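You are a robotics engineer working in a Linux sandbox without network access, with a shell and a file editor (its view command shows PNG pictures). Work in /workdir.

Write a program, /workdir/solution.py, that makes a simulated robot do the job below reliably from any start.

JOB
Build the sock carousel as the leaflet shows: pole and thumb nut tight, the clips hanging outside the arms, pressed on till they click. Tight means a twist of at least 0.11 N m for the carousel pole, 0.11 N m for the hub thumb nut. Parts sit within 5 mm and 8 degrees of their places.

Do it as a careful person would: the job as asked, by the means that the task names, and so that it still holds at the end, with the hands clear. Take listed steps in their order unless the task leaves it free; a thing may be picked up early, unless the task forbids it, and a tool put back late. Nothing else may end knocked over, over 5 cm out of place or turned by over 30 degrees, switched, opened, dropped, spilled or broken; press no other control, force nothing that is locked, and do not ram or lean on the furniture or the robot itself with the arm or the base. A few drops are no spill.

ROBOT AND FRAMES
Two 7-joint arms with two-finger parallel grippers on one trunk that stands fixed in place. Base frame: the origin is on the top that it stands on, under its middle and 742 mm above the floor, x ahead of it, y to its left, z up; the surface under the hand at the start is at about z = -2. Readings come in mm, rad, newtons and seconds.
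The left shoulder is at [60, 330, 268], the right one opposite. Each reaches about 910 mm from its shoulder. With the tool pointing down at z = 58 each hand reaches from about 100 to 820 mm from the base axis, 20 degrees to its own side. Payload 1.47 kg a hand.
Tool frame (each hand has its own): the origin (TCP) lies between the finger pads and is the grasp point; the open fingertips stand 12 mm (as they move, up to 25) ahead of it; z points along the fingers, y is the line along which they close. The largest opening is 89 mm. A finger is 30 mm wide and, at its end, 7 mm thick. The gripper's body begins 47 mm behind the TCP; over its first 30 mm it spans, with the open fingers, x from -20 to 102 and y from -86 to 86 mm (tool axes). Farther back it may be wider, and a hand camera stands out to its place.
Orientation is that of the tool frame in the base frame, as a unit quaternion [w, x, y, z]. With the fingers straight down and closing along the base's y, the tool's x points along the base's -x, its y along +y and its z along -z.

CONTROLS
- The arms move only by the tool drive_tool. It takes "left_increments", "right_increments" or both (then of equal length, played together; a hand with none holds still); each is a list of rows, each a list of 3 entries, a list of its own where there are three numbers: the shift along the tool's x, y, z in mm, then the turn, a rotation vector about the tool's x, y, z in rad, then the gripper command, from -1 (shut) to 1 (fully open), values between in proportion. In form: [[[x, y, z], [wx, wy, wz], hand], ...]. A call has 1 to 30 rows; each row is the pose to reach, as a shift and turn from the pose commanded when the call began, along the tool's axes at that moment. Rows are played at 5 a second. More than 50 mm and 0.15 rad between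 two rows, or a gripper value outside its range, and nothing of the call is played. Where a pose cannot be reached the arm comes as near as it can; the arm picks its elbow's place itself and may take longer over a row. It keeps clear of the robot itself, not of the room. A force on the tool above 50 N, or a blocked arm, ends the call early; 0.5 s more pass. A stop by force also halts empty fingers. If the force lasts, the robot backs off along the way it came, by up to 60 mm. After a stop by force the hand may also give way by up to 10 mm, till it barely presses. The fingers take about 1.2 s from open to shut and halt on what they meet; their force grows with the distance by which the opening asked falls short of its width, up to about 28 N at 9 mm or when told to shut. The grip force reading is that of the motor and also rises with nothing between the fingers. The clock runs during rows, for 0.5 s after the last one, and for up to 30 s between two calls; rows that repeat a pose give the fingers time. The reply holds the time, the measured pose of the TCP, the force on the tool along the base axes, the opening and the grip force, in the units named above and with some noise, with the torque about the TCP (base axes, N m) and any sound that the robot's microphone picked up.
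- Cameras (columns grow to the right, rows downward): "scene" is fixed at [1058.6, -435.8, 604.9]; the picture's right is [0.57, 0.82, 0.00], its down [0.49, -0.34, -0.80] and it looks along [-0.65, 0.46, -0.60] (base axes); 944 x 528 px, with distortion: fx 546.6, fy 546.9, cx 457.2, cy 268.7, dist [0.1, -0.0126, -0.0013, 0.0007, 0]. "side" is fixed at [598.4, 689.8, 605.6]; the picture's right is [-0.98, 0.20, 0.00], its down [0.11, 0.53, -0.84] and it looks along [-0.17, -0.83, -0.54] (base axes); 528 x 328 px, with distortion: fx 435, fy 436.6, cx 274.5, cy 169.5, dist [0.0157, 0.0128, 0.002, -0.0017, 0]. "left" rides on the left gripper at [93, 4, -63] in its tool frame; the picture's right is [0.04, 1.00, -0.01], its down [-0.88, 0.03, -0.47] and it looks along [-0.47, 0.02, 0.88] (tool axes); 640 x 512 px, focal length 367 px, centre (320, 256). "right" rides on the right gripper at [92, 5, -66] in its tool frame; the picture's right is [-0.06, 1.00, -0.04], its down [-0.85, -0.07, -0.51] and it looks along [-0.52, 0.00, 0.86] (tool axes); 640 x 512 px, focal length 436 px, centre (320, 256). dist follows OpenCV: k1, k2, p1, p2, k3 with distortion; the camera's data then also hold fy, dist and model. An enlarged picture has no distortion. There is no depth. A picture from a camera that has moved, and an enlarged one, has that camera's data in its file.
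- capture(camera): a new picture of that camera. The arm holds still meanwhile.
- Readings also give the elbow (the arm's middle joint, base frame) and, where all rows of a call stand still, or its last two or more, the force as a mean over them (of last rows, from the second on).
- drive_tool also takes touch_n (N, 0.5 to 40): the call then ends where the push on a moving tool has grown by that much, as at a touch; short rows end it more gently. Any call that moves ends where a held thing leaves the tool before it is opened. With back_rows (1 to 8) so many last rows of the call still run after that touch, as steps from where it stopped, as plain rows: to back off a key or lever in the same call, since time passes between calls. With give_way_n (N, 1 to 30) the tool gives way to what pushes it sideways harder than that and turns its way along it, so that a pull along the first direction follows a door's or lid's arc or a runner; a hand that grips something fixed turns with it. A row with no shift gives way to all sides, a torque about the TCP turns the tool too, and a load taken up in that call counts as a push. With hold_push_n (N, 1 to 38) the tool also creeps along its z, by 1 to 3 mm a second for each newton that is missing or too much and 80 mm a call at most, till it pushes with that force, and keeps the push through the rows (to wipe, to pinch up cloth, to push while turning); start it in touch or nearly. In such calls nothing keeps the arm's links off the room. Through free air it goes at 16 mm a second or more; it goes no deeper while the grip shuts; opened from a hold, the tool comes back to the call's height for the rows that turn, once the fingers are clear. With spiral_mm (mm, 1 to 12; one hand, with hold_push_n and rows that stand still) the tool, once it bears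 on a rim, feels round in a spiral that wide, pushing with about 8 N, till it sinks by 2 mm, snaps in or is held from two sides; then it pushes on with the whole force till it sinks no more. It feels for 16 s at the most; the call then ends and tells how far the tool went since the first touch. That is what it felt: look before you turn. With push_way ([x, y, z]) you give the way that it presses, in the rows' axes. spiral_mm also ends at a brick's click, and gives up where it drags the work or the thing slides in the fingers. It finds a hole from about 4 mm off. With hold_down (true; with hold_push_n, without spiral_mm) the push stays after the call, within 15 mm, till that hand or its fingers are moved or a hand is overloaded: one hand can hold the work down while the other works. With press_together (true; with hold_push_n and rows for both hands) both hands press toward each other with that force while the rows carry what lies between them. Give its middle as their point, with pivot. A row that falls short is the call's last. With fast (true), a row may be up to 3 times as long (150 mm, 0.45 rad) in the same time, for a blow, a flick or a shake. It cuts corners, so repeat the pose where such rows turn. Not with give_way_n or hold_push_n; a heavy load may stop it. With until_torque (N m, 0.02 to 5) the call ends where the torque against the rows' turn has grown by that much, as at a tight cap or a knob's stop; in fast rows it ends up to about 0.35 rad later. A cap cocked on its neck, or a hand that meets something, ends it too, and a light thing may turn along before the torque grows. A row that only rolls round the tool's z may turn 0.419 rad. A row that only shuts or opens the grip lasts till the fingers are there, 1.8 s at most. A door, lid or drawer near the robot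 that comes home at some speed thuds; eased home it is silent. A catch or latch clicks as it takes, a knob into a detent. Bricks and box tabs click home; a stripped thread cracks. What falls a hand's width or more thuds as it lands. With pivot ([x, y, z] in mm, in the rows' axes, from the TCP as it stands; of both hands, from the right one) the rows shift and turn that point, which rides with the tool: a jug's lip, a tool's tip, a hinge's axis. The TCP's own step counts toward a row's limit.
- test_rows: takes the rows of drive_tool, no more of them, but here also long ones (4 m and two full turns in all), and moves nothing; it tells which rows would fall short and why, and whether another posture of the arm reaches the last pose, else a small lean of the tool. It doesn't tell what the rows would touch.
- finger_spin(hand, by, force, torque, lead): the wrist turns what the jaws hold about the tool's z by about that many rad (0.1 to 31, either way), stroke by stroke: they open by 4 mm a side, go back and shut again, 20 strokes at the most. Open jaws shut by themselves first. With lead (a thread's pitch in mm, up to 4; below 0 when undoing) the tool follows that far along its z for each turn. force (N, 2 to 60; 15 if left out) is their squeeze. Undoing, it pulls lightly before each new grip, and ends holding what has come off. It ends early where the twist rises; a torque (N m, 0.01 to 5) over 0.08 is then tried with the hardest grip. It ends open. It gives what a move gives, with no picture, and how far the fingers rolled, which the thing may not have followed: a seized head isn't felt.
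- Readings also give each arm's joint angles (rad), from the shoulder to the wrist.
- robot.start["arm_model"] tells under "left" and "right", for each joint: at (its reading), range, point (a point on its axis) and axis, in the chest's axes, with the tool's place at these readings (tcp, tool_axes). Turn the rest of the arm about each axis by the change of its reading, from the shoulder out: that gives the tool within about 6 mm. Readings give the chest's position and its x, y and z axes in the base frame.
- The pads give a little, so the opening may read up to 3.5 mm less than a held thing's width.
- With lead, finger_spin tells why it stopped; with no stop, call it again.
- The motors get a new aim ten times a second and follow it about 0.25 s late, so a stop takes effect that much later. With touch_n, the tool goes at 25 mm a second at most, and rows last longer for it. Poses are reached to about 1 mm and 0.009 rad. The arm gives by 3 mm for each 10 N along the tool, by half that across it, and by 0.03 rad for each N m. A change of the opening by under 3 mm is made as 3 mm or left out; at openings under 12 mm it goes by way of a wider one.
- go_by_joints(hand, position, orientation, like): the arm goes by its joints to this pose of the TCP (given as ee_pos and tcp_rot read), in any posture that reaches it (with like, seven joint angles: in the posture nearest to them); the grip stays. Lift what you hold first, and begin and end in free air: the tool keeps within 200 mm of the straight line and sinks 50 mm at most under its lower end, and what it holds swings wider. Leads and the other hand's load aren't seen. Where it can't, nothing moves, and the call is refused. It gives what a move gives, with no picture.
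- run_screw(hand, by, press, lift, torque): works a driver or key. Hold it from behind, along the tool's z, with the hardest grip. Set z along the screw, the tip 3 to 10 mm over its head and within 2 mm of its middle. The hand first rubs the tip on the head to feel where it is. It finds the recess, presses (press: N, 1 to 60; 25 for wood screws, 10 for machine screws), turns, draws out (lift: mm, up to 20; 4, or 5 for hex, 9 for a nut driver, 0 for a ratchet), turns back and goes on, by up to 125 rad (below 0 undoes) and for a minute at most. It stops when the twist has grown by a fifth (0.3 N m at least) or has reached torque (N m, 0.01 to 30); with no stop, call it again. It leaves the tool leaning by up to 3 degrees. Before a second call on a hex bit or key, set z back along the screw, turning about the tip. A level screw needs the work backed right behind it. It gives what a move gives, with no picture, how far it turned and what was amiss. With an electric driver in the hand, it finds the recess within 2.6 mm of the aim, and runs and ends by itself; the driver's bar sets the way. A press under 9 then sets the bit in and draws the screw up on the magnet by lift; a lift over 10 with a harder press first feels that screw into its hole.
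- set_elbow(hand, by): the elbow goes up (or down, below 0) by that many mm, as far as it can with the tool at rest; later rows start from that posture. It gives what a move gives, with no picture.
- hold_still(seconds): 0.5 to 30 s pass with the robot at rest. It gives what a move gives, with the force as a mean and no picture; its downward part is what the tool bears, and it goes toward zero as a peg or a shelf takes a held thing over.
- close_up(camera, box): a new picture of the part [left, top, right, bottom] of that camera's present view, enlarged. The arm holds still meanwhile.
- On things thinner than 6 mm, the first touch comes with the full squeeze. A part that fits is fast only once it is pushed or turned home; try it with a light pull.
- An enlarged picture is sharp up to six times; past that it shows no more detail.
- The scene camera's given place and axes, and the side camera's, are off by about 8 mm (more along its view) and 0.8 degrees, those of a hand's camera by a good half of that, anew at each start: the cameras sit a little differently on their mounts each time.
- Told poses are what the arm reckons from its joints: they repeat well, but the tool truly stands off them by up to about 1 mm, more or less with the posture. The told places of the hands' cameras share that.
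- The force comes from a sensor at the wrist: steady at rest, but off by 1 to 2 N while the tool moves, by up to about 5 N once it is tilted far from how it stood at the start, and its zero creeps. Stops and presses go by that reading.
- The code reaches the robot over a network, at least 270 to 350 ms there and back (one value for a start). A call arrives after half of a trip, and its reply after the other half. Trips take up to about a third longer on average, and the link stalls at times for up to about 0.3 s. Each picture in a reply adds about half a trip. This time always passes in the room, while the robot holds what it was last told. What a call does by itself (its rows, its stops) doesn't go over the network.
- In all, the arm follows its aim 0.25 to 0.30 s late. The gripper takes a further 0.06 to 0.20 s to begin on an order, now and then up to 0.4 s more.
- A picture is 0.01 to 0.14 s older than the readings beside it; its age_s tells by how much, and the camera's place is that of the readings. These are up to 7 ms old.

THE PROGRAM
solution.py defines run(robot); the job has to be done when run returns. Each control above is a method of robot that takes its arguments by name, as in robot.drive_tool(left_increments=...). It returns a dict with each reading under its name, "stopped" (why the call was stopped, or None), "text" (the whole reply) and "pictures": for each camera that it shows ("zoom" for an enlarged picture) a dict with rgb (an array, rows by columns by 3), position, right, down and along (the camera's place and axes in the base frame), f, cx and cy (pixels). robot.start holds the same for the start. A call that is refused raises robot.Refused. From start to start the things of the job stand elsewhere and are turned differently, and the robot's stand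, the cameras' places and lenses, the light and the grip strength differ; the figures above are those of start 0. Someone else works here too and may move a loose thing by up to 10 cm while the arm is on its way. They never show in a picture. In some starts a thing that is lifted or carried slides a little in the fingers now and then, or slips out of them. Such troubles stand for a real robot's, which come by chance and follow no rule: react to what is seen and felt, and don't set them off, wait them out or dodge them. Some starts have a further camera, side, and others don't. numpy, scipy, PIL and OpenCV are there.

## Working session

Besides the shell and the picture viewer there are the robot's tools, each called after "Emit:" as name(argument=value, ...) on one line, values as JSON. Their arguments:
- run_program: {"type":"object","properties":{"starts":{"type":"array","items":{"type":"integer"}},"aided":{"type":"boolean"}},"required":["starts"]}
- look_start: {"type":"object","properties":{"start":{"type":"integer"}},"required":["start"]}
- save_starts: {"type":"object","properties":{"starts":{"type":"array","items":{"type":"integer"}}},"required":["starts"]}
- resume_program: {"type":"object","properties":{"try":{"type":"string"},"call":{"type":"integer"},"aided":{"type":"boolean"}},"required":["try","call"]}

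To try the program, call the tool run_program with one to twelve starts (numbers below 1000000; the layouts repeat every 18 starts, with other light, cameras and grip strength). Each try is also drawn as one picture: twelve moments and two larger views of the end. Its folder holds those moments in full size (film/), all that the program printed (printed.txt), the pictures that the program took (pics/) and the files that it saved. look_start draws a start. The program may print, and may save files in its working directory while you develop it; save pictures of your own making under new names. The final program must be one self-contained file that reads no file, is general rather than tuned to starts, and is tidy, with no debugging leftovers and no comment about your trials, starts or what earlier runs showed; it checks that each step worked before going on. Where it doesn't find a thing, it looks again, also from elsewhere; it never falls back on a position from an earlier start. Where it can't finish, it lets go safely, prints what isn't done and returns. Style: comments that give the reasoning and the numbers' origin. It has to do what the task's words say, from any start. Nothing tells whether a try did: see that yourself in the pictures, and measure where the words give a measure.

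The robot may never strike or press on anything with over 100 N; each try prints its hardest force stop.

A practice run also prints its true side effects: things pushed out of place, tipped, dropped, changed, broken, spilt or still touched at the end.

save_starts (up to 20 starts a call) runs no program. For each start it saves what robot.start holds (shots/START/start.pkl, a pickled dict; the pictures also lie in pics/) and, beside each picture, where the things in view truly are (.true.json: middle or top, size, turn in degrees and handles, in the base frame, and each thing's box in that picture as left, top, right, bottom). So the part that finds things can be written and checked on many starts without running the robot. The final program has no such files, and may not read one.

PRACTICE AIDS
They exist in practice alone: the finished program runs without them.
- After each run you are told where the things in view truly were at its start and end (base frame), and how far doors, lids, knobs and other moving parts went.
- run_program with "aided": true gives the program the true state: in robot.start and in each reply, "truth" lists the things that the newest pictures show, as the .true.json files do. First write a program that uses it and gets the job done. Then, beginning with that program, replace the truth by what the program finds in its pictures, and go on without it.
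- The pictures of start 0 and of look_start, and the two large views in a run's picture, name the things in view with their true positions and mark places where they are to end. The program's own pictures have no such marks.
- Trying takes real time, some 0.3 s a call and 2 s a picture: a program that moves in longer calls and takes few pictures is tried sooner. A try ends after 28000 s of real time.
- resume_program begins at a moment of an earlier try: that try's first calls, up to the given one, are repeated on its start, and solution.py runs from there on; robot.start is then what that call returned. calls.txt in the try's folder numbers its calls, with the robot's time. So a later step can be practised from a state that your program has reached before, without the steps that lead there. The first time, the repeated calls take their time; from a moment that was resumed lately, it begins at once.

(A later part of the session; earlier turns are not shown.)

```bash
cd /workdir; cat src/l_handle.py src/m_join.py src/n_build.py
```

```text
# --------------------------------------------------------------------------
# Taking, passing and setting down parts.
# --------------------------------------------------------------------------

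def approach(station, T):
    """Travels to the pose T close to a station, in that station's posture."""
    (q,), _ = station.hand.chain.solve(T, [station.q])
    if not station.hand.go(q):
        raise Trouble("there is no free way for the arm")


def grasp_now(hand):
    return Grasp(inv(hand.hold), hand.gap + 1, 0)


def look_at_load(hand):
    shape = hand.load.kind.shape
    return hand.snap(apply(hand.T @ hand.hold, shape.middle), shape.size / 2 + 8)


def seize(station, part):
    """Shuts the fingers on the part, after a last look that it is still there."""
    hand, shape, tool = station.hand, part.kind.shape, station.tool
    note('seize', part.kind.name, hand.name, 'cost', station.cost, 'grasp', station.grasp.T[:3, 3], station.grasp.T[:3, 2], station.grasp.T[:3, 0], 'w', station.grasp.width, 'tool z', tool[:3, 2])
    hand.jaws(station.opening)
    approach(station, tool @ shift(z=-BACK))
    if hand.calibrated:
        view, others = hand.snap(part.middle, shape.size / 2 + 8), hand.scene.solids([part])
        T = fit([view], shape, part.T, 1.5, 0.5, (1, 1, 1, 0.01, 0.01, 0.01), others)
        met, total = edge_counts([view], shape, T, 0.5, others)
        note('  still there', met / total, int(total), (T - part.T)[:3, 3])
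        if total > 30 and met / total < 0.7 * part.kind.proof:
            raise Trouble(f"the {part.kind.name} has been moved")
    # The force reading is off by up to 2 N while the tool moves, so 5 N is a real touch.
    if not hand.slide(tool @ shift(z=-15), 10, touch_n=5)["stopped"]:
        hand.slide(tool, 3, touch_n=5)
    short = (inv(hand.T) @ tool)[:3, 3]
    if norm(short) < 2.5:
        hand.jaws(0)
    note('  shut', short, 'gap', hand.gap, hand.force)
    # The pads give by up to 3.5 mm.
    if not station.grasp.width - 4.5 < hand.gap < station.grasp.width + 1.5:
        withdraw(hand, station.opening)
        raise Trouble(f"the fingers did not get the {part.kind.name}")
    hand.load, hand.hold, part.state = part, shift(short[0], 0, short[2]) @ inv(station.grasp.T), "held"


def withdraw(hand, opening):
    hand.jaws(opening)
    hand.slide(hand.aim @ shift(z=-BACK), 12)


def let_go(hand, state):
    hand.release(state)
    withdraw(hand, hand.gap + PLAY + 1)


def final_grasps(hand, kind):
    """A choice of the grasps with which the hand can set such a part on a free seat."""
    goals, found = free_seats(hand.scene, kind)[1], []
    for batch in batches(kind):
        if len(found) < len(batch):
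            found += best_of_each(stations(hand, batch, goals, hand.scene.solids(), JOINTS[kind.name].entry + HOVER))
    return [Grasp(s.grasp.T, s.grasp.width, s.cost) for s in found]


def straight_on(hand, part, play=PLAY):
    return direct(hand, part, free_seats(hand.scene, part.kind)[1], JOINTS[part.kind.name].entry + HOVER, play)


def first_grasp(hand, part):
    """Where to take a loose part. If the builder can't take it straight to its seat, because of how or where
    it lies, it goes by way of the other hand; failing that, it is taken anyhow and laid somewhere better."""
    station = straight_on(hand, part) or straight_on(hand, part, PLAY / 2)
    if station:
        return station
    kind, solids, finals = part.kind, hand.scene.solids([part]), final_grasps(hand, part.kind)
    # In a tight spot the jaws may come a little askew or aside; they square the part up as they shut.
    place = about(part.T, kind.shape.middle)
    askew = [place(np.array([0, y, z, roll, 0, 0]))
             for y, z in ((0, 0), (3, 0), (-3, 0), (0, 3), (0, -3)) for roll in (0, -0.2, 0.2)]
    for poses, play in ((kind.twins(part.T), PLAY), (kind.twins(part.T), PLAY / 2), (askew, PLAY)):
        anyhow = []
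        for picker in (hand.other, hand):
            picks = best_of_each([s for batch in batches(kind) for s in stations(picker, batch, poses, solids, LIFT, play)])
            for station in picks[::1 + len(picks) // 8]:
                if passing(picker, kind, station.grasp, finals, hand):
                    return station
            anyhow += picks[:1]
        if anyhow:
            return min(anyhow, key=lambda station: station.cost)
    raise Trouble(f"there is no way to take the {kind.name}")


def next_part(hand, name):
    """The loose part to take next: none that lies under another or has just made trouble, and
    the awkward ones while most seats are free, as long as they can go straight on."""
    def unready(part):
        others = [s for other in hand.scene.parts if other is not part and other.state == "loose" for s in other.solids()]
        return part.tries // 2 + any(overlap(part.kind.shape, shift(z=z) @ part.T, others) > 2 for z in (6, 12, 20, 30))

    loose = hand.scene.having(name, "loose")
    ready = sorted((part for part in loose if unready(part) == min(map(unready, loose))),
                   key=lambda part: (round(part.T[2, 2]), -norm(part.middle - hand.chain.shoulder)))
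    return next((part for part in ready if len(ready) > 1 and straight_on(hand, part)), ready[0])


def pick_up(hand, name):
    part = next_part(hand, name)
    part.tries += 1
    inspect(hand, part)
    station = first_grasp(hand, part)
    station.hand.other.rest()
    seize(station, part)
    part.taken_from = part.T
    if station.hand.slide(raised(station.hand, station.hand.aim, LIFT), 10)["stopped"]:
        station.hand.still()
        let_go(station.hand, "loose")
        raise Trouble(f"the {name} is caught on something")


def hand_over(giver, builder):
    """Passes the part to the other hand, or where that can't be done, lays it within the reach of both."""
    part = giver.load
    pair = passing(giver, part.kind, grasp_now(giver), final_grasps(builder, part.kind), builder)
    if not pair:
        return set_down(giver, elsewhere=True)
    giver.other.rest()
    approach(pair[0], pair[0].tool)
    if giver is builder:
        check_hold(giver, look_at_load(giver))
    part.T = giver.T @ giver.hold
    if giver is not builder:
        inspect(builder, part)
        giver.hold = inv(giver.T) @ part.T
    seize(pair[1]._replace(tool=part.T @ pair[1].grasp.T), part)
    let_go(giver, "held")
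    giver.rest()


def clear_spots(hand):
    """Poses for laying the held part on the board or between it and the leaflet: as it lay before, or with
    the fingers pointing down. The best have room all round, also from the carousel, and both hands reach them."""
    scene, part, poses, costs = hand.scene, hand.load, [], []
    for x, y in itertools.product(range(-320, 321, 40), (-40, -5, 30, 65, 95, 215)):
        spot = apply(scene.board, (x, y, 0 if y < 150 else scene.table - scene.board[2, 3]))
        cost = (max(max(norm((spot - each.chain.shoulder)[:2]) for each in (hand, hand.other)) - 620, 0) / 4
                + max(200 - norm(spot - scene.having("base")[0].middle), 0) / 4
                - min([s.distance(spot + 10 * EZ) for s in scene.solids() if s.high[2] > spot[2] + 2] + [70]))
        for (extra, R), angle in itertools.product(((0, part.taken_from), (30, turn(EX, np.pi) @ hand.hold)), range(0, 360, 90)):
            T = shift(*spot) @ turn(EZ, angle * DEG) @ pose(R[:3, :3]) @ shift(*-part.kind.shape.middle)
            poses.append(shift(z=spot[2] - apply(T, part.kind.shape.core)[:, 2].min()) @ T)
            costs.append(cost + extra)
    return [poses[k] for k in np.argsort(costs)]


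def set_down(hand, elsewhere=False):
    """Puts the part back where it came from, or else on a clear spot."""
    part, spots_ = hand.load, clear_spots(hand)
    for some in ([] if elsewhere else [part.taken_from], spots_[:12], spots_[12:60], spots_[60:300]):
        for station in stations(hand, [grasp_now(hand)], [shift(z=4) @ T for T in some], hand.scene.solids(), BACK)[:1]:
            note('set down', part.kind.name, hand.name, station.tool[:3, 3])
            hand.other.rest()
            approach(station, raised(hand, station.tool, BACK))
            hand.slide(shift(z=-8) @ station.tool, 3, touch_n=4)
            return let_go(hand, "loose")
    raise Trouble(f"there is no place for the {part.kind.name}")


# --------------------------------------------------------------------------
# Putting a part on, and making it fast.
# --------------------------------------------------------------------------

HOVER = 25.0        # a part arrives this far over what it goes on
FIRM = 38.0         # N; push fits take up to about 35 N, and the robot stops itself at 50 N
TIGHT = 0.18        # N m; the job's 0.11 with a good margin, far from stripping a thread

# Where to try for the way in, in steps of a joint's capture: along the camera's line of sight, which
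# one picture tells worst, and across it.
TRIES = [(0, 0), (1, 0), (-1, 0), (0, 1), (0, -1), (2, 0), (-2, 0), (1, 1), (-1, -1), (1, -1), (-1, 1), (3, 0), (-3, 0)]


def clicked(hand):
    return "snap" in hand.heard or "click" in hand.heard


def yielding(hand, lean=0.0):
    """The shift that takes the sideways force off, or all but lean times the push. The base stands loose and
    tips at 3.5 N sideways at the hub's height, and the arm yields about 0.25 mm to a newton."""
    force = hand.force - hand.zero
    return shift(*0.25 * (force + lean * force[2])[:2])


def push(hand, floor, limit, lean=0.0):
    """Lowers the tool step by step until it bears with limit N, is down to the height floor, or something clicks."""
    for _ in range(45):
        load = (hand.force - hand.zero)[2]
        note('    .', hand.T[2, 3] - floor, hand.force - hand.zero)
        if load > limit or hand.T[2, 3] < floor or clicked(hand):
            return
        # Against something firm the push grows by 1.5 to 3 N for each millimetre.
        down = np.clip((limit - load) / 2 + 0.5, 1.2, 3)
        if hand.slide(shift(z=-down) @ yielding(hand, lean) @ hand.aim, bearing=True)["stopped"]:
            return


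def ease(hand):
    """Takes the push off without leaving the spot."""
    hand.slide(hand.T, 5, bearing=True)


def inward(seat):
    """An arm's pin lies 38 mm outside the base's rim and 225 mm over it. A push that leans in by
    this much points at the rim, so that it can't tip the carousel."""
    return -0.16 * seat[:3, 0]


def sight(hand, parent, seat):
    """Brings the part close over its seat, lining the two up in the same pictures. Returns the tool's pose for the seat."""
    scene, name = hand.scene, hand.load.kind.name
    entry = JOINTS[name].entry * scene.scale
    # One picture places the hub in all three directions and an arm's end at its known height,
    # but a plain stud or spindle only across the line of sight.
    sigma = {"arm": (1, 1, 0.5, 0.01, 0.01, 0.03), "clip": (1, 1, *[FIXED] * 4)}.get(name, (FIXED, 1, *[FIXED] * 4))
    for _ in range(3):
        hand.slide(shift(z=entry + 6) @ levelled(parent.T @ seat) @ inv(hand.hold), 10)
        view = look_at_load(hand)
        moved = check_hold(hand, view)
        refit_carousel(scene, [view], sigma, 1.5, view.eye - (parent.T @ seat)[:3, 3],
                       placed(hand.load.kind.solids, hand.T @ hand.hold))
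        if moved < 1.5:
            break
    return levelled(parent.T @ seat) @ inv(hand.hold)


def feel_in(hand, parent, seat, tries):
    """Lowers the part until it is in. Where it lands on a rim, it is raised and tried a little aside."""
    joint, scale = JOINTS[hand.load.kind.name], hand.scene.scale
    tool = sight(hand, parent, seat)
    axes = frame(tool[:3, 3], EZ, (tool @ hand.mount - parent.T @ seat)[:3, 3])[:3, :2] * joint.capture
    height = joint.entry * scale
    for offset in tries:
        for over in (3.5, 2):
            hand.slide(shift(*axes @ offset + (height + over) * EZ) @ tool)
        hand.tare()
        push(hand, tool[2, 3] + 0.5, joint.feel)
        height = hand.T[2, 3] - tool[2, 3]
        note('  try', offset, 'H', height, 'of', joint.entry * scale, hand.force - hand.zero, 'at', (hand.T - tool)[:3, 3] @ axes / joint.capture)
        if height < joint.inside * scale:
            return tool
        ease(hand)
        hand.slide(shift(z=3) @ hand.aim)
    hand.slide(shift(z=joint.entry * scale + 6 - height) @ hand.aim, 10)
    return None


def put_on(hand):
    """Carries the part to a free seat and sets it on; or passes it on, if it isn't held right for that."""
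    scene, part = hand.scene, hand.load
    name, lift = part.kind.name, JOINTS[part.kind.name].entry + HOVER
    check_hold(hand, look_at_load(hand))
    seats, goals = free_seats(scene, part.kind)
    for _ in range(3):
        found = stations(hand, [grasp_now(hand)], [shift(z=1) @ T for T in goals], scene.solids(), lift)
        if not found:
            return hand_over(hand, hand)
        note('put', name, found[0].cost, 'tool z', found[0].tool[:3, 2], 'q', found[0].q)
        approach(found[0], shift(z=lift) @ found[0].tool)
        if check_hold(hand, look_at_load(hand)) < 2:
            break
    part.parent, part.seat = seats[found[0].target]
    tool = feel_in(hand, part.parent, part.seat, TRIES[:5])
    if tool is None:
        tool = feel_in(hand, part.parent, part.seat, TRIES)
    if tool is None:
        hand.slide(shift(z=HOVER) @ hand.aim, 10)
        raise Trouble(f"the {name} does not find its way on")
    if name == "arm":
        # Half way in, the peg holds the arm; a harder push would swing it in the fingers.
        push(hand, tool[2, 3] + 7, 16)
    if name == "clip":
        push(hand, tool[2, 3] - 5, 26, inward(part.parent.T))
    note('  on', name, 'H', hand.T[2, 3] - tool[2, 3], hand.force - hand.zero, hand.heard)
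    ease(hand)
    let_go(hand, "fast" if name in ("hub", "cover") or (name == "clip" and clicked(hand)) else "set")


def from_above(hand, part, T, width, play, rolls):
    """The stations for fingers that point straight down, with their tips at T."""
    grasps = [Grasp(shift(z=tip_reach(width)) @ turn(EX, np.pi) @ turn(EZ, roll * DEG), width, 0) for roll in rolls]
    found = stations(hand, grasps, [T], hand.scene.solids(hand.scene.built()), LIFT, play)
    if not found:
        raise Trouble(f"the hand can't get over the {part.kind.name}")
    return found


def press_home(hand, part):
    """Presses an arm or a clip down with the shut fingers, over its peg or pin."""
    scale, seat = hand.scene.scale, levelled(part.parent.T @ part.seat)
    if part.kind.name == "arm":
        # 7 mm out from the peg, the 30 mm wide fingers still cover it and miss the spindle.
        station, lean = from_above(hand, part, seat @ shift(7, 0, 10 * scale), 0, 0, (0, 180))[0], 0.0
    else:
        station, lean = from_above(hand, part, seat @ shift(z=13 * scale), 0, 0, (90, 270))[0], inward(seat)
    hand.jaws(0)
    approach(station, shift(z=LIFT) @ station.tool)
    for over in (12, 4):
        hand.slide(shift(z=np.clip((part.T - seat)[2, 3], 0, 16) + over) @ station.tool, 15)
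    hand.tare()
    push(hand, station.tool[2, 3] - 8, FIRM, lean)
    note('  pressed', part.kind.name, 'H', hand.T[2, 3] - station.tool[2, 3], hand.force - hand.zero, hand.heard)
    firm = clicked(hand) or (hand.force - hand.zero)[2] > FIRM
    ease(hand)
    hand.slide(shift(z=LIFT) @ hand.aim, 15)
    if not firm:
        raise Trouble(f"the fingers missed the {part.kind.name}")
    part.state = "fast"


def screw_tight(hand, part):
    """Takes the pole or the nut from above, runs it down its thread and tightens it."""
    measure_carousel(hand)
    scale, seat = hand.scene.scale, levelled(part.parent.T @ part.seat)
    # The pole is taken by the top 11 mm of its thick part, which keeps the spindle off the palm.
    width, tips = np.multiply((18, 158.5) if part.kind.name == "pole" else (30, 6), scale)
    found = from_above(hand, part, shift(z=(part.T - seat)[2, 3] + tips) @ seat, width, 24, range(0, 360, 30))
    # The wrist needs room to roll the way that tightens.
    forward = np.sign(hand.chain.axis[6] @ hand.chain.tool[:3, 2])
    station = min(found, key=lambda s: s.cost + abs(s.q[6] * forward + 0.8))
    hand.jaws(station.opening)
    approach(station, shift(z=LIFT + 30) @ station.tool)
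    hand.slide(shift(z=15) @ station.tool, 10, touch_n=5)
    hand.slide(station.tool, 5, touch_n=5)
    tight = False
    # The nut takes seven turns of its 1.25 mm thread, and one call makes two and a half.
    for _ in range(7 if apart(hand.T, station.tool)[0] < 3 else 0):
        reply = hand.call("finger_spin", hand=hand.name, by=16, force=20, torque=0.08, lead=1.25)
        note('  spin', reply["stopped"], reply.get('fingers rolled'), (hand.T - station.tool)[:3, 3], hand.q[6])
        hand.take_aim()
        hand.jaws(width + PLAY)
        if reply["stopped"]:
            hand.slide(pose(station.tool[:3, :3], hand.T[:3, 3]))
            tight = tighten(hand, width)
            if tight:
                break
    hand.slide(shift(z=LIFT + 30) @ hand.aim, 15)
    if not tight:
        raise Trouble(f"the {part.kind.name} does not come tight")
    part.state = "fast"


def tighten(hand, width):
    """Turns on in small steps until the twist, read at rest, is TIGHT; tells whether it got there."""
    hand.tare()
    idle, twist = hand.torque[2], 0.0
    hand.jaws(0)
    # By its own weight the base holds little more than the twist that is asked, so press it down.
    push(hand, hand.T[2, 3] - 3, 8)
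    for _ in range(25):
        hand.slide(yielding(hand) @ hand.aim @ turn(EZ, 0.07), bearing=True)
        twist = hand.torque[2] - idle
        note('    twist', twist, hand.force - hand.zero)
        if twist > TIGHT:
            break
    ease(hand)
    hand.jaws(width + PLAY)
    return twist > TIGHT


# --------------------------------------------------------------------------
# The job.
# --------------------------------------------------------------------------

def advance(hand, name, setbacks):
    """Takes the next step toward one more fitted part of this kind, from however things stand."""
    scene = hand.scene
    if scene.having(name, "fast"):
        measure_carousel(hand)
    elif scene.having(name, "set"):
        (screw_tight if name in ("pole", "nut") else press_home)(hand, scene.having(name, "set")[0])
    elif hand.load is not None:
        put_on(hand)
    elif hand.other.load is not None:
        hand_over(hand.other, hand)
    elif scene.having(name, "loose") and not (scene.lacks(name) and setbacks < 2):
        pick_up(hand, name)
    else:
        search(hand, name, setbacks > 2)


def recover(hand):
    """After a setback: empties the hands and looks at the carousel again."""
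    scene = hand.scene
    for each in (hand, hand.other):
        if each.load is not None:
            set_down(each)
    hand.other.rest()
    measure_carousel(hand)
    # What was let go in the air is no longer there.
    for part in [part for part in scene.parts if part.state == "loose" and part.middle[2] > scene.table + 60]:
        strike_off(scene, part)


def add_part(hand, name):
    """Fits one more part of this kind. A part takes about six steps; six setbacks with one are the limit."""
    wanted, setbacks, upset = len(hand.scene.having(name, "fitted")) + 1, 0, False
    for _ in range(40):
        try:
            if upset:
                recover(hand)
            else:
                advance(hand, name, setbacks)
            upset = False
        except (Trouble, hand.robot.Refused) as trouble:
            print(f"Setback: {trouble}.")
            setbacks, upset = setbacks + 1, True
            if setbacks > 6:
                raise
        if len(hand.scene.having(name, "fitted")) == wanted:
            return
    raise Trouble(f"the {name} gets no nearer to its place")


def build(hand):
    for attempt in range(3):
        try:
            hand = survey(hand)
            measure_carousel(hand)
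            break
        except Trouble as trouble:
            print(f"Setback: {trouble}.")
            if attempt == 2:
                raise
    for name in JOINTS:
        for _ in range(hand.scene.kinds[name].count):
            add_part(hand, name)
            note('== done', name, CLOCK())


def run(robot):
    scene = Scene()
    right, left = Hand(robot, "right", scene), Hand(robot, "left", scene)
    right.other, left.other = left, right
    try:
        build(right)
        print("The carousel is built.")
    except (Trouble, robot.Refused) as trouble:
        counts = {name: scene.kinds[name].count - len(scene.having(name, "fitted")) for name in JOINTS}
        print(f"Not finished: {trouble}. Not fitted:", ", ".join(f"{n} x {name}" for name, n in counts.items() if n))
    for hand in (right, left):
        try:
            if hand.load is not None:
                set_down(hand)
            hand.rest()
        except (Trouble, robot.Refused) as trouble:
            print(f"The {hand.name} hand stays where it is: {trouble}.")
```

```bash
cd /workdir; cat dev/mock.py; cat dev/why.py; cat dev/look.py; tail -30 dev/mock51.txt
```

```text
from sv import *
import lib
COL=dict(hub=(240,120,40),cover=(240,110,40),nut=(40,40,42),pole=(170,170,172),arm=(240,240,238),clip=(40,140,130),base=(70,72,76))
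def cast(s,eye,D):
    R=s.T[:3,:3].astype('f4'); o=((eye-s.T[:3,3])@R).astype('f4'); d=D@R; d[np.abs(d)<1e-7]=1e-7; h=(s.half-.15*s.fillet).astype('f4')
    a,b=(-h-o)/d,(h-o)/d; lo=np.minimum(a,b); t=lo.max(-1); t1=np.maximum(a,b).min(-1); n=-np.sign(d)*(lo==t[...,None])
    if s.round:
        qa=(d[...,:2]**2).sum(-1); qb=d[...,:2]@o[:2]; r=np.sqrt(np.maximum(qb**2-qa*(o[:2]@o[:2]-h[0]**2),0)); tc=(-qb-r)/qa; t1=np.minimum(t1,(-qb+r)/qa)
        m=tc>t; t=np.maximum(t,tc); n[m]=((o+d*t[...,None])*(1,1,0)/h[0])[m]
    return np.where((t<t1)&(t>0),t,np.inf),n@R.T
def render(T,f,c,size,items):
    u,v=np.meshgrid(np.arange(size[0]),np.arange(size[1])); D=(np.dstack([(u-c[0])/f,(v-c[1])/f,1+0*u])@T[:3,:3].T).astype('f4')
    Z=np.full(u.shape,np.inf,'f4'); I=np.full(u.shape+(3,),140,'f4'); C=np.array(list(itertools.product((-1,1),repeat=3)))
    for s,col in items:
        p=apply(inv(T)@s.T,C*s.half)
        if p[:,2].max()<5: continue
        px=p[:,:2]/np.maximum(p[:,2:],1)*f+c; (x0,y0),(x1,y1)=np.clip([px.min(0)-1,px.max(0)+2],0,size).astype(int)
        if x1<=x0 or y1<=y0: continue
        A=np.s_[y0:y1,x0:x1]
        if s.hole: I[A][s.distance(T[:3,3]+D[A]*np.minimum(Z[A],1e4)[...,None])<.02]*=.4; continue
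        t,n=cast(s,T[:3,3],D[A]); m=t<Z[A]; Z[A][m]=t[m]; I[A][m]=np.outer(.68+.32*n[m]@unit((.3,.4,.85)),col)
    return np.uint8(cv2.GaussianBlur(I,(0,0),.6))
class Mock:
    class Refused(Exception): pass
    def __init__(s,n,events=''):
        s.start=start_of(n%18); tr,w,_=data(n); s.w=w; w.kinds=make_kinds(w.scale); s.ev=events; s.rng=np.random.default_rng(n); s.t=0; s.pics=0; s.calls=0
        w.furniture=placed([x.scaled(w.scale) for x in board_solids()],w.board)+placed([leaflet_solid()],w.leaflet)
        w.parts=[Part(w.kinds['base'],w.base,'fitted')]+[Part(w.kinds[k],T) for k,T in pickle.load(open(f'dev/parts{n}.pkl','rb'))]
        if w.lacks('hub'): w.parts.append(Part(w.kinds['hub'],shift(*[t for t in tr if t['name']=='arm hub'][0]['centre'])@shift(z=-10*w.scale)))
        for t in tr:
            p=min(w.having(NAMES[t['name']]),key=lambda p:norm(p.middle-t['centre'])); R=p.T
            if t['tilt'] in (0,90): R=frame((0,0,0),EZ if t['tilt']==0 else p.T[:3,2]*(1,1,0),p.T[:3,0])
            p.T=pose(R[:3,:3],t['centre'])@shift(*-p.kind.shape.middle)
        s.H={k:Hand(s,k,w) for k in ('left','right')}; s.H['left'].other=s.H['right']; s.H['right'].other=s.H['left']
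        for h in s.H.values(): h.cmd=h.T; h.twist=0
        for p in w.parts: p.h=None
    def reply(s,dt,**k):
        s.t+=dt+.35; s.calls+=1; r=dict(stopped=None,t=s.t); r.update(k)
        if s.calls>4000: raise SystemExit('too many calls')
        for n,h in s.H.items():
            x,y,z,w=Rotation.from_matrix(h.T[:3,:3]).as_quat()
            r.update({n+'_ee_pos':h.T[:3,3].copy(),n+'_tcp_rot':[w,x,y,z],n+'_joint angles':h.q,n+'_finger_gap':h.gap,n+'_contact_force':h.force,n+'_torque':(0,0,h.twist)})
        return r
    def pic(s,h,f,c):
        w=s.w; T=h.T@h.mount; s.pics+=1; s.t+=.5
        it=[(w.furniture[0],(215,180,140))]+[(x,(150,105,75)) for x in w.furniture[1:-1]]+[(w.furniture[-1],(250,250,250))]+[(x,(25,25,25)) for x in h.solids()[:-2]+h.other.solids()]
        it+=[(x,np.multiply(COL[p.kind.name],1-.25*(k>0)*(p.kind.name=='base'))) for p in w.parts for k,y in enumerate(p.kind.shape.solids) for x in [y.placed(p.T)]]
        return dict(rgb=render(T,f,c,h.size,it),position=T[:3,3],along=T[:3,2],right=T[:3,0],f=f,cx=c[0],cy=c[1])
    def capture(s,camera): h=s.H[camera]; return dict(pictures={camera:s.pic(h,h.f,h.centre)})
    def close_up(s,camera,box):
        h=s.H[camera]; k=h.size[0]/(box[2]-box[0]); return dict(pictures=dict(zoom=s.pic(h,h.f*k,(h.centre-box[:2])*k)))
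    def bump(s,h,Q,what):
        w=s.w; skip=[p for p in w.parts if p in (h.load,h.other.load)]; T=h.chain.tcp(Q)
        c=min(room(carried(h.balls(h.gap,True),T),w.solids(skip)+h.other.solids()).min(),h.clearance(Q,w.solids(skip),arm_only=True).min())
        if what=='go' and h.load: c=min(c,room(carried(h.load.kind.balls,T@h.hold),w.solids(skip)).min())
        if c<-.7: note('!!BUMP',what,c,h.T[:3,3])
    def go_by_joints(s,hand,position,orientation,like):
        h=s.H[hand]; q=np.array(like); s.bump(h,np.linspace(h.q,q,12),'go'); dt=1+np.abs(q-h.q).max(); h.q=q; h.cmd=h.T=h.chain.tcp(q)[0]; h.force=np.zeros(3); p=h.load
        if p:
            assert p.h is None,'carried while on seat'
            if 's' in s.ev and s.rng.random()<.15:
                P=shift(z=18); h.hold=P@shift(*s.rng.normal(0,2,3)*(1,0,1))@turn(EY,s.rng.normal(0,.08))@inv(P)@h.hold; note('!!slide')
            p.T=h.T@h.hold
            if 'd' in s.ev and s.rng.random()<.06:
                note('!!drop'); h.load=None; h.gap=0; T=s.w.board@shift(*s.rng.uniform((120,10),(300,50)))@turn(EZ,s.rng.uniform(0,6))@turn(EX,np.pi/2*(p.kind.name in('arm','clip','pole')))@shift(*-p.kind.shape.middle)
                p.T=shift(z=s.w.board[2,3]-min(x.low[2] for x in placed(p.kind.solids,T)))@T
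        elif 'm' in s.ev:
            for p in s.w.parts[1:]:
                if p.h is None and p is not h.other.load and norm(p.middle-h.T[:3,3])<70 and p.kind.round and p.kind.name!='pole' and s.rng.random()<.4:
                    note('!!moved'); p.T=shift(*(apply(s.w.board,(*s.rng.uniform((-90,95),(90,115)),0))-p.middle)[:2])@p.T
        return s.reply(dt)
    def seat(s,p): return p.parent.T@p.seat
    def shut(s,h,g):
        if h.load:
            if g<h.gap+1: return
            p=h.load; h.load=None; h.twist=0
            if p.h is not None:
                if p.kind.name!='arm': p.h=min(p.h,p.rest)
                p.T=shift(z=p.h)@(frame(s.seat(p)[:3,3],EZ,p.T[:3,0]) if p.kind.round else s.seat(p)); p.state='fitted'
            elif p is not h.other.load and p.middle[2]>s.w.table+60: note('!!LET GO IN THE AIR'); p.T=shift(z=-900)@p.T
        elif g<h.gap:
            P=np.array(list(itertools.product(np.linspace(-14,14,15),np.arange(-h.gap/2,h.gap/2,.25),tip_reach(h.gap)-np.linspace(0,30,16))))
            for p in s.w.parts[1:]:
                if norm(p.middle-h.T[:3,3])<130:
                    y=P[np.min([x.distance(apply(h.T,P)) for x in p.solids()],0)<0,1]
                    if len(y):
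                        h.load=p; h.hold=inv(h.T)@p.T; g=np.ptp(y)-.7
                        if p.h is None: h.hold=shift(y=-(y.min()+y.max())/2)@h.hold; p.T=h.T@h.hold
                        else: p.state='loose'
                        break
        h.gap=g
    def drive_tool(s,touch_n=None,**k):
        (n,rows),=k.items(); h=s.H[n[:-11]]; w=s.w; out={}; last=(np.zeros(3),np.zeros(3)); assert 0<len(rows)<=30
        for d,r,g in rows: assert norm(np.array(d)-last[0])<=50 and norm(np.array(r)-last[1])<=.15,'row too long'; last=d,r
        old=h.T; h.cmd=h.cmd@pose(rot(r),d); T=shift(*s.rng.normal(0,.2,3))@h.cmd; p=h.load; F=0
        def yielding(p,H):
            nonlocal out
            if p.kind.name=='arm': p.h=max(0,min(p.h,H+min(18,1.3*(14-p.h))/1.5,max(H,14))); return p.h
            if p.kind.name=='clip' and p.rest and (p.rest-H)*1.5>p.click: p.rest=0; out['heard']='snap'
            p.h=max(H,p.rest); return p.h
        if p and p is not h.other.load:
            X=T@h.hold; j=JOINTS[p.kind.name]; e=j.entry*w.scale; dz=0
            if p.h is None:
                seats,G=free_seats(w,p.kind); i=min(range(len(G)),key=lambda i:norm((G[i]-X)[:3,3]),default=None)
                if i is not None and norm((G[i]-X)[:2,3])<8 and (X-G[i])[2,3]<e:
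                    if norm((G[i]-X)[:2,3])<.8*j.capture: p.parent,p.seat=seats[i]; p.h=e; p.rest=dict(pole=3.5,nut=8.7,clip=1).get(p.kind.name,0); p.click=s.rng.uniform(15,33)
                    else: dz=e-(X-G[i])[2,3]
                elif T[2,3]<old[2,3]-3: dz=max(0,w.board[2,3]-apply(X,p.kind.shape.core)[:,2].min())
            if p.h is not None:
                H=(X-s.seat(p))[2,3]
                if H>e: p.h=None
                else: dz=max(0,yielding(p,H)-H)
                if p.rest==0 and p.kind.name in('pole','nut'): h.twist+=.3*r[2]
            T=shift(z=dz)@T; F=1.5*dz; p.T=T@h.hold
        elif h.gap<1:
            tip=apply(T,(0,0,tip_reach(0)))
            for x in w.parts:
                if x.h is not None and x.kind.name in('arm','clip') and norm((tip-x.T[:3,3])[:2])<9:
                    H=tip[2]-s.seat(x)[2,3]-dict(arm=10,clip=13)[x.kind.name]*w.scale
                    if H<x.h: dz=yielding(x,H)-H; T=shift(z=dz)@T; F=1.5*dz; x.T=shift(z=x.h)@s.seat(x)
        if touch_n and F>touch_n: h.cmd=T; F=0; out['stopped']='touch'
        q=h.q
        for t in (.25,.5,.75,1): (q,),(ok,)=h.chain.solve(between(old,T,t),[q],margin=0)
        if not ok: note('!!UNREACHABLE',q)
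        h.q,h.T,h.force=q,T,F*EZ; s.shut(h,(g+1)*44.5); s.bump(h,q[None],'drive'); return s.reply(.5+.2*len(rows),**out)
    def finger_spin(s,hand,by,force,torque,lead):
        h=s.H[hand]; s.shut(h,0); p=h.load; d=min(p.rest,by/6.28*lead); p.rest-=d; p.h=p.rest; h.cmd=h.T=shift(z=-d)@h.T; s.shut(h,h.gap+8)
        return s.reply(14*d,stopped=None if p.rest else 'twist')
def play(n):
    m=Mock(n,''.join(a[1:] for a in sys.argv if a[0]=='+')); log=open(f'dev/mock{n}.txt','w',buffering=1); out=lib.NOTE; t=time.time()
    def w(x,*a):
        x=' '.join((x,)+a); log.write(x+'\n')
        if x.startswith(('!!','Setb','Not f','set down')) or x.startswith('seize') and ' left ' in x: out(x.replace('Setback: ','')[:40 if x[0]!='s' else 19])
    lib.NOTE=lib.print=w; lib.CLOCK=lambda:'%d s'%m.t
    def quick(h):
        DEV.update(hand=h,dir=f'/tmp/mock{n}/',n=0); os.makedirs(DEV['dir'],exist_ok=True); sc=h.scene; sc.__dict__.update({k:v for k,v in m.w.__dict__.items()}); h.calibrated=True
        sc.parts=[Part(p.kind,shift(*m.rng.normal(0,1,3)*(1,1,.3))@p.T,p.state) for p in m.w.parts]; h.other.rest(); return h
    if 'full' not in sys.argv: lib.survey=quick
    run(m); out('sim %d s, cpu %d s, %d pics, %d calls, H %s'%(m.t,time.time()-t,m.pics,m.calls,[p.kind.name for p in m.w.parts[1:] if p.h!=0]))
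if __name__=='__main__': each(play)
from look import *
from collections import Counter
def last(d):
    f=f'dev/mock{d[1:]}.txt' if d[0]=='m' else rundir(d)+'log.txt'
    return [l for l in open(f) if l.startswith('inspect')][-1].split('#')[1].split()[0]
for x in sys.argv[1:]:
    d,n=(x+':').split(':')[:2]; n=n or last(d)
    V,p,T,sc,R,L=look(d,n,True); p.T=T; k=p.kind; S=sc.solids([p]); print('--',d,n,k.name,p.middle,p.T[:3,2],'table %.1f'%sc.table)
    GG=[(g,t@g.T) for g in k.grasps for t in k.twins(p.T)]; tools=np.array([t for g,t in GG]); W=np.array([g.width for g,t in GG])
    for h in (R,L):
        a=norm(h.chain.to_wrist(tools))<725; fr=np.full(len(a),-9.)
        if not a.any(): continue
        for w in set(W): m=a&(W==w); fr[m]=np.minimum(*[room(carried(h.balls(w+e,True),tools[m]),S,6) for e in (0,4.5)])
        b=fr>1; P=h.chain.postures(tools[b]) if b.any() else []; I=[i for i,q in zip(np.flatnonzero(b),P) for _ in q]; Q=np.array([x for q in P for x in q])
        print(h.name,'reach',a.sum(),'free',b.sum(),'best %.1f'%fr.max(),'ik',len(set(I)),end=' ')
        if len(Q):
            c=h.clearance(Q,S,h.balls(40),h.other.whole_body(h.other.rest_posture()),True); j=c.argmax(); B=h.chain.balls(Q[j])[:,7:]
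            print('arm clear',(c>12).sum(),'best %.1f'%c[j],Q[j],tools[I[j]][:3,2],[(s.half,'%.0f'%r) for s in S for r in room(B,[s],40) if r<15][:2],end=' ')
            print('picks',len(stations(h,k.grasps,k.twins(p.T),S,LIFT,4.5)),end='')
        print()
from lib import *
def rundir(d): return f'/tmp/mock{d[1:]}/' if d[0]=='m' else sorted(glob.glob(f'/workdir/runs/*{d}' if '_' in d else f'/workdir/runs/*_start{d}'))[-1]+'/'
def look(d,n,hands=False):
    P,name,T,st=pickle.load(open(rundir(d)+f'look{n}.pkl','rb'))
    V=[unpack(dict(p,rgb=cv2.imdecode(p['jpg'],1))) for p in P]; sc=Scene.__new__(Scene); H=[]
    if hands:
        class R: start=start_of(int(rundir(d)[:-1].split('start')[-1].split('mock')[-1])%18)
        H=[Hand(R,k,sc) for k in ('right','left')]; H[0].other,H[1].other=H[::-1]
    RESTORE(st,sc,H); k=sc.kinds[name]; part=min(sc.having(name),key=lambda p:norm(p.middle-apply(T,k.shape.middle))-1e4*(p.state=='held'))
    return (V,part,T,sc,*H)
if __name__=='__main__':
    ims=[]; a=[x for x in sys.argv[1:] if x[0]!='-']
    for x in a:
        d,n=x.split(':'); V,p,T,sc=look(d,n)
        ims+=[label(v.rgb.copy() if '-raw' in sys.argv else draw(v,p.kind.shape,T,others=sc.solids([p])),x) for v in V]
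    tile(ims,min(3,len(ims)),w=None if len(ims)<3 else 480)
  seat clip fast 0.85 H -0.05 aside 0.11 angle 0.26 #84
  refit [0.0 -0.0 -0.0] [-0.0 -0.0 0.0] 0.84 3353
== done clip 1439 s
inspect clip 3 0.83 moved 0.76 0.00 [839.9 -155.0 32.2] up 1.00 #85
Setback: there is no way to take the clip.
  refit [-0.0 -0.0 0.0] [-0.0 0.0 0.0] 0.85 3419
  refit [-0.0 0.0 -0.0] [-0.0 -0.0 0.0] 0.85 3419
inspect clip 3 0.86 moved 0.24 0.00 [840.0 -155.0 32.0] up 1.00 #86
Setback: there is no way to take the clip.
  refit [0.0 0.0 -0.0] [0.0 0.0 0.0] 0.84 3405
  refit [0.0 0.0 -0.0] [0.0 0.0 0.0] 0.84 3405
inspect clip 3 0.82 moved 0.20 0.00 [839.9 -155.0 32.2] up 1.00 #87
Setback: there is no way to take the clip.
  refit [-0.0 -0.0 0.0] [-0.0 -0.0 -0.0] 0.84 3429
  refit [-0.0 0.0 -0.0] [0.0 0.0 0.0] 0.84 3429
inspect clip 3 0.87 moved 0.21 0.00 [840.0 -155.0 32.0] up 1.00 #88
Setback: there is no way to take the clip.
  refit [0.0 0.0 -0.0] [-0.0 0.0 0.0] 0.84 3407
  refit [-0.0 0.0 -0.0] [-0.0 -0.0 0.0] 0.84 3407
inspect clip 3 0.82 moved 0.22 0.00 [839.9 -155.0 32.2] up 1.00 #89
Setback: there is no way to take the clip.
  refit [-0.0 -0.0 0.0] [-0.0 -0.0 -0.0] 0.84 3428
  refit [-0.0 -0.0 0.0] [0.0 -0.0 0.0] 0.84 3428
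inspect clip 3 0.86 moved 0.23 0.00 [840.0 -155.0 32.0] up 1.00 #90
Setback: there is no way to take the clip.
  refit [0.0 0.0 -0.0] [0.0 0.0 0.0] 0.85 3407
  refit [0.0 0.0 -0.0] [0.0 0.0 0.0] 0.85 3407
inspect clip 3 0.82 moved 0.23 0.00 [839.9 -155.0 32.2] up 1.00 #91
Setback: there is no way to take the clip.
Not finished: there is no way to take the clip. Not fitted: 1 x clip
```

```bash
cd /workdir; grep -v '^    \. ' runs/026_start16/log.txt | head -120 | cut -c1-190
```

```text
grep: runs/026_start16/log.txt: No such file or directory
```

```bash
cd /workdir; ls runs/026_start16 | head -30; ./py dev/why.py m51; grep -n "seize clip" dev/mock51.txt | cut -c1-200; grep -n -B3 "made out" dev/mock51.txt dev/mock38.txt | cut -c1-220; grep -n -B6 BUMP dev/mock38.txt | cut -c1-200
```

```text
calls.txt
film
film.png
look1.pkl
look10.pkl
look11.pkl
look12.pkl
look13.pkl
look14.pkl
look15.pkl
look16.pkl
look17.pkl
look18.pkl
look19.pkl
look2.pkl
look20.pkl
look21.pkl
look22.pkl
look23.pkl
look24.pkl
look25.pkl
look26.pkl
look27.pkl
look28.pkl
look29.pkl
look3.pkl
look30.pkl
look31.pkl
look32.pkl
look33.pkl
-- m51 91 clip [ 839.88 -155.02   32.19] [-0.01  0.03  1.  ] table -6.1
right reach 866 free 16 best 4.4 ik 16 arm clear 0 best -7.3 [ 0.49  1.08 -0.42  1.09  0.29  0.53  0.17] [ 0.51 -0.03 -0.86] [(array([49.09,  5.95,  4.96]), '-7'), (array([2.48, 2.48, 3.97]), '-7')] picks 0
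left reach 66 free 0 best -7.5 ik 0 
414:seize clip right cost 1.44 grasp [7.9 -6.5 30.9] [0.0 0.3 -1.0] [-0.0 1.0 0.3] w 29.8 tool z [0.2 0.2 -1.0]
440:seize clip right cost 1.47 grasp [7.9 -6.5 30.9] [0.0 0.3 -1.0] [-0.0 1.0 0.3] w 29.8 tool z [0.3 0.1 -1.0]
467:seize clip right cost 1.20 grasp [7.9 -0.0 28.7] [0.0 0.0 -1.0] [-0.0 1.0 0.0] w 29.8 tool z [0.0 0.1 -1.0]
492:seize clip right cost 1.26 grasp [7.9 -0.0 28.7] [0.0 0.0 -1.0] [-0.0 1.0 0.0] w 29.8 tool z [0.0 -0.0 -1.0]
523:seize clip right cost 1.31 grasp [10.2 0.0 29.7] [-0.3 0.0 -1.0] [-1.0 0.0 0.3] w 13.9 tool z [-0.1 0.3 -1.0]
dev/mock51.txt-88-  hold arm 0.78 [0.1 0.1 0.2] 0.14 slid 0.78 [0.5 0.1 0.5] 0.60 #13
dev/mock51.txt-89-put arm 0.27 tool z [-0.1 1.0 -0.0] q [-0.3 0.3 -0.0 2.2 1.2 1.8 2.1]
dev/mock51.txt-90-  hold arm 0.30 [0.0 0.0 0.0] 0.04 slid 0.30 [-0.1 -0.0 0.4] 0.14 #14
dev/mock51.txt:91:Setback: the arm can't be made out in the fingers.
--
dev/mock51.txt-99-  hold arm 0.76 [0.1 0.2 0.3] 0.17 slid 0.76 [-0.1 0.0 2.1] 1.15 #16
dev/mock51.txt-100-put arm 0.27 tool z [-0.1 1.0 -0.0] q [-0.3 0.3 -0.0 2.2 1.2 1.8 2.1]
dev/mock51.txt-101-  hold arm 0.30 [0.0 0.0 0.0] 0.04 slid 0.30 [-0.2 -0.0 0.5] 0.09 #17
dev/mock51.txt:102:Setback: the arm can't be made out in the fingers.
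--
dev/mock38.txt-352-  still there 0.78 36 [0.0 0.1 -0.2]
dev/mock38.txt-353-  shut [-0.1 -0.2 -0.1] gap 10.6 [0.0 0.0 0.0]
dev/mock38.txt-354-  hold arm 0.00 [0.0 -0.0 -0.0] 0.00 slid 0.00 [0.0 -0.0 -0.0] 0.00 #40
dev/mock38.txt:355:Setback: the arm can't be made out in the fingers.
581-inspect clip 3 0.77 moved 0.32 0.00 [697.0 -412.1 39.3] up 1.00 #77
582-seize clip right cost 1.66 grasp [16.7 0.0 28.4] [-0.5 0.0 -0.9] [-0.9 0.0 0.5] w 13.6 tool z [0.0 0.5 -0.9]
583-  still there 0.89 70 [-0.0 0.1 -0.1]
584-  shut [0.3 0.1 -0.0] gap 12.6 [0.0 0.0 0.0]
585-  hold clip 0.56 [-0.2 0.0 -0.1] 0.28 slid 0.69 [0.7 0.0 -1.8] 11.4 #78
586-put clip 0.43 tool z [0.1 -0.7 -0.8] q [0.5 0.2 -0.0 1.9 -0.7 1.5 2.2]
587:!!BUMP go -4.48 [519.8 -214.5 376.1]
```

```bash
cd /workdir; ./py dev/look.py m51:14 m38:40 m38:78 ; sed -n 345,362p dev/mock38.txt | cut -c1-200
```

```text
  refit [-0.0 -0.0 -0.0] [0.0 -0.0 0.0] 0.89 1243
== done arm 744 s
inspect arm 3 0.86 moved 1.80 0.00 [305.0 -294.0 15.1] up 0.00 #38
seize arm left cost 2.80 grasp [60.4 26.0 4.8] [0.3 -1.0 0.0] [1.0 0.3 -0.0] w 9.68 tool z [-0.0 -0.3 -1.0]
  shut [-0.0 0.4 -0.4] gap 8.80 [0.0 0.0 0.0]
inspect arm 3 0.89 moved 0.37 0.01 [331.4 16.8 113.8] up 0.46 #39
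seize arm right cost 2.66 grasp [12.6 0.0 23.9] [0.7 0.0 -0.7] [0.7 0.0 0.7] w 11.6 tool z [-0.0 0.7 -0.7]
  still there 0.78 36 [0.0 0.1 -0.2]
  shut [-0.1 -0.2 -0.1] gap 10.6 [0.0 0.0 0.0]
  hold arm 0.00 [0.0 -0.0 -0.0] 0.00 slid 0.00 [0.0 -0.0 -0.0] 0.00 #40
Setback: the arm can't be made out in the fingers.
set down arm right [316.7 -129.5 74.9]
  refit [-0.0 0.0 0.0] [0.0 -0.0 0.0] 0.89 1253
  refit [-0.0 -0.0 -0.0] [0.0 0.0 0.0] 0.89 1253
inspect arm 3 0.85 moved 0.42 0.01 [310.7 -129.1 43.1] up 0.71 #41
seize arm right cost 1.57 grasp [26.2 0.0 25.1] [0.3 0.0 -1.0] [1.0 0.0 0.3] w 11.6 tool z [0.5 0.0 -0.9]
  still there 0.73 54 [-0.0 0.0 -0.0]
  shut [0.1 -0.3 0.3] gap 10.8 [0.0 0.0 0.0]
```

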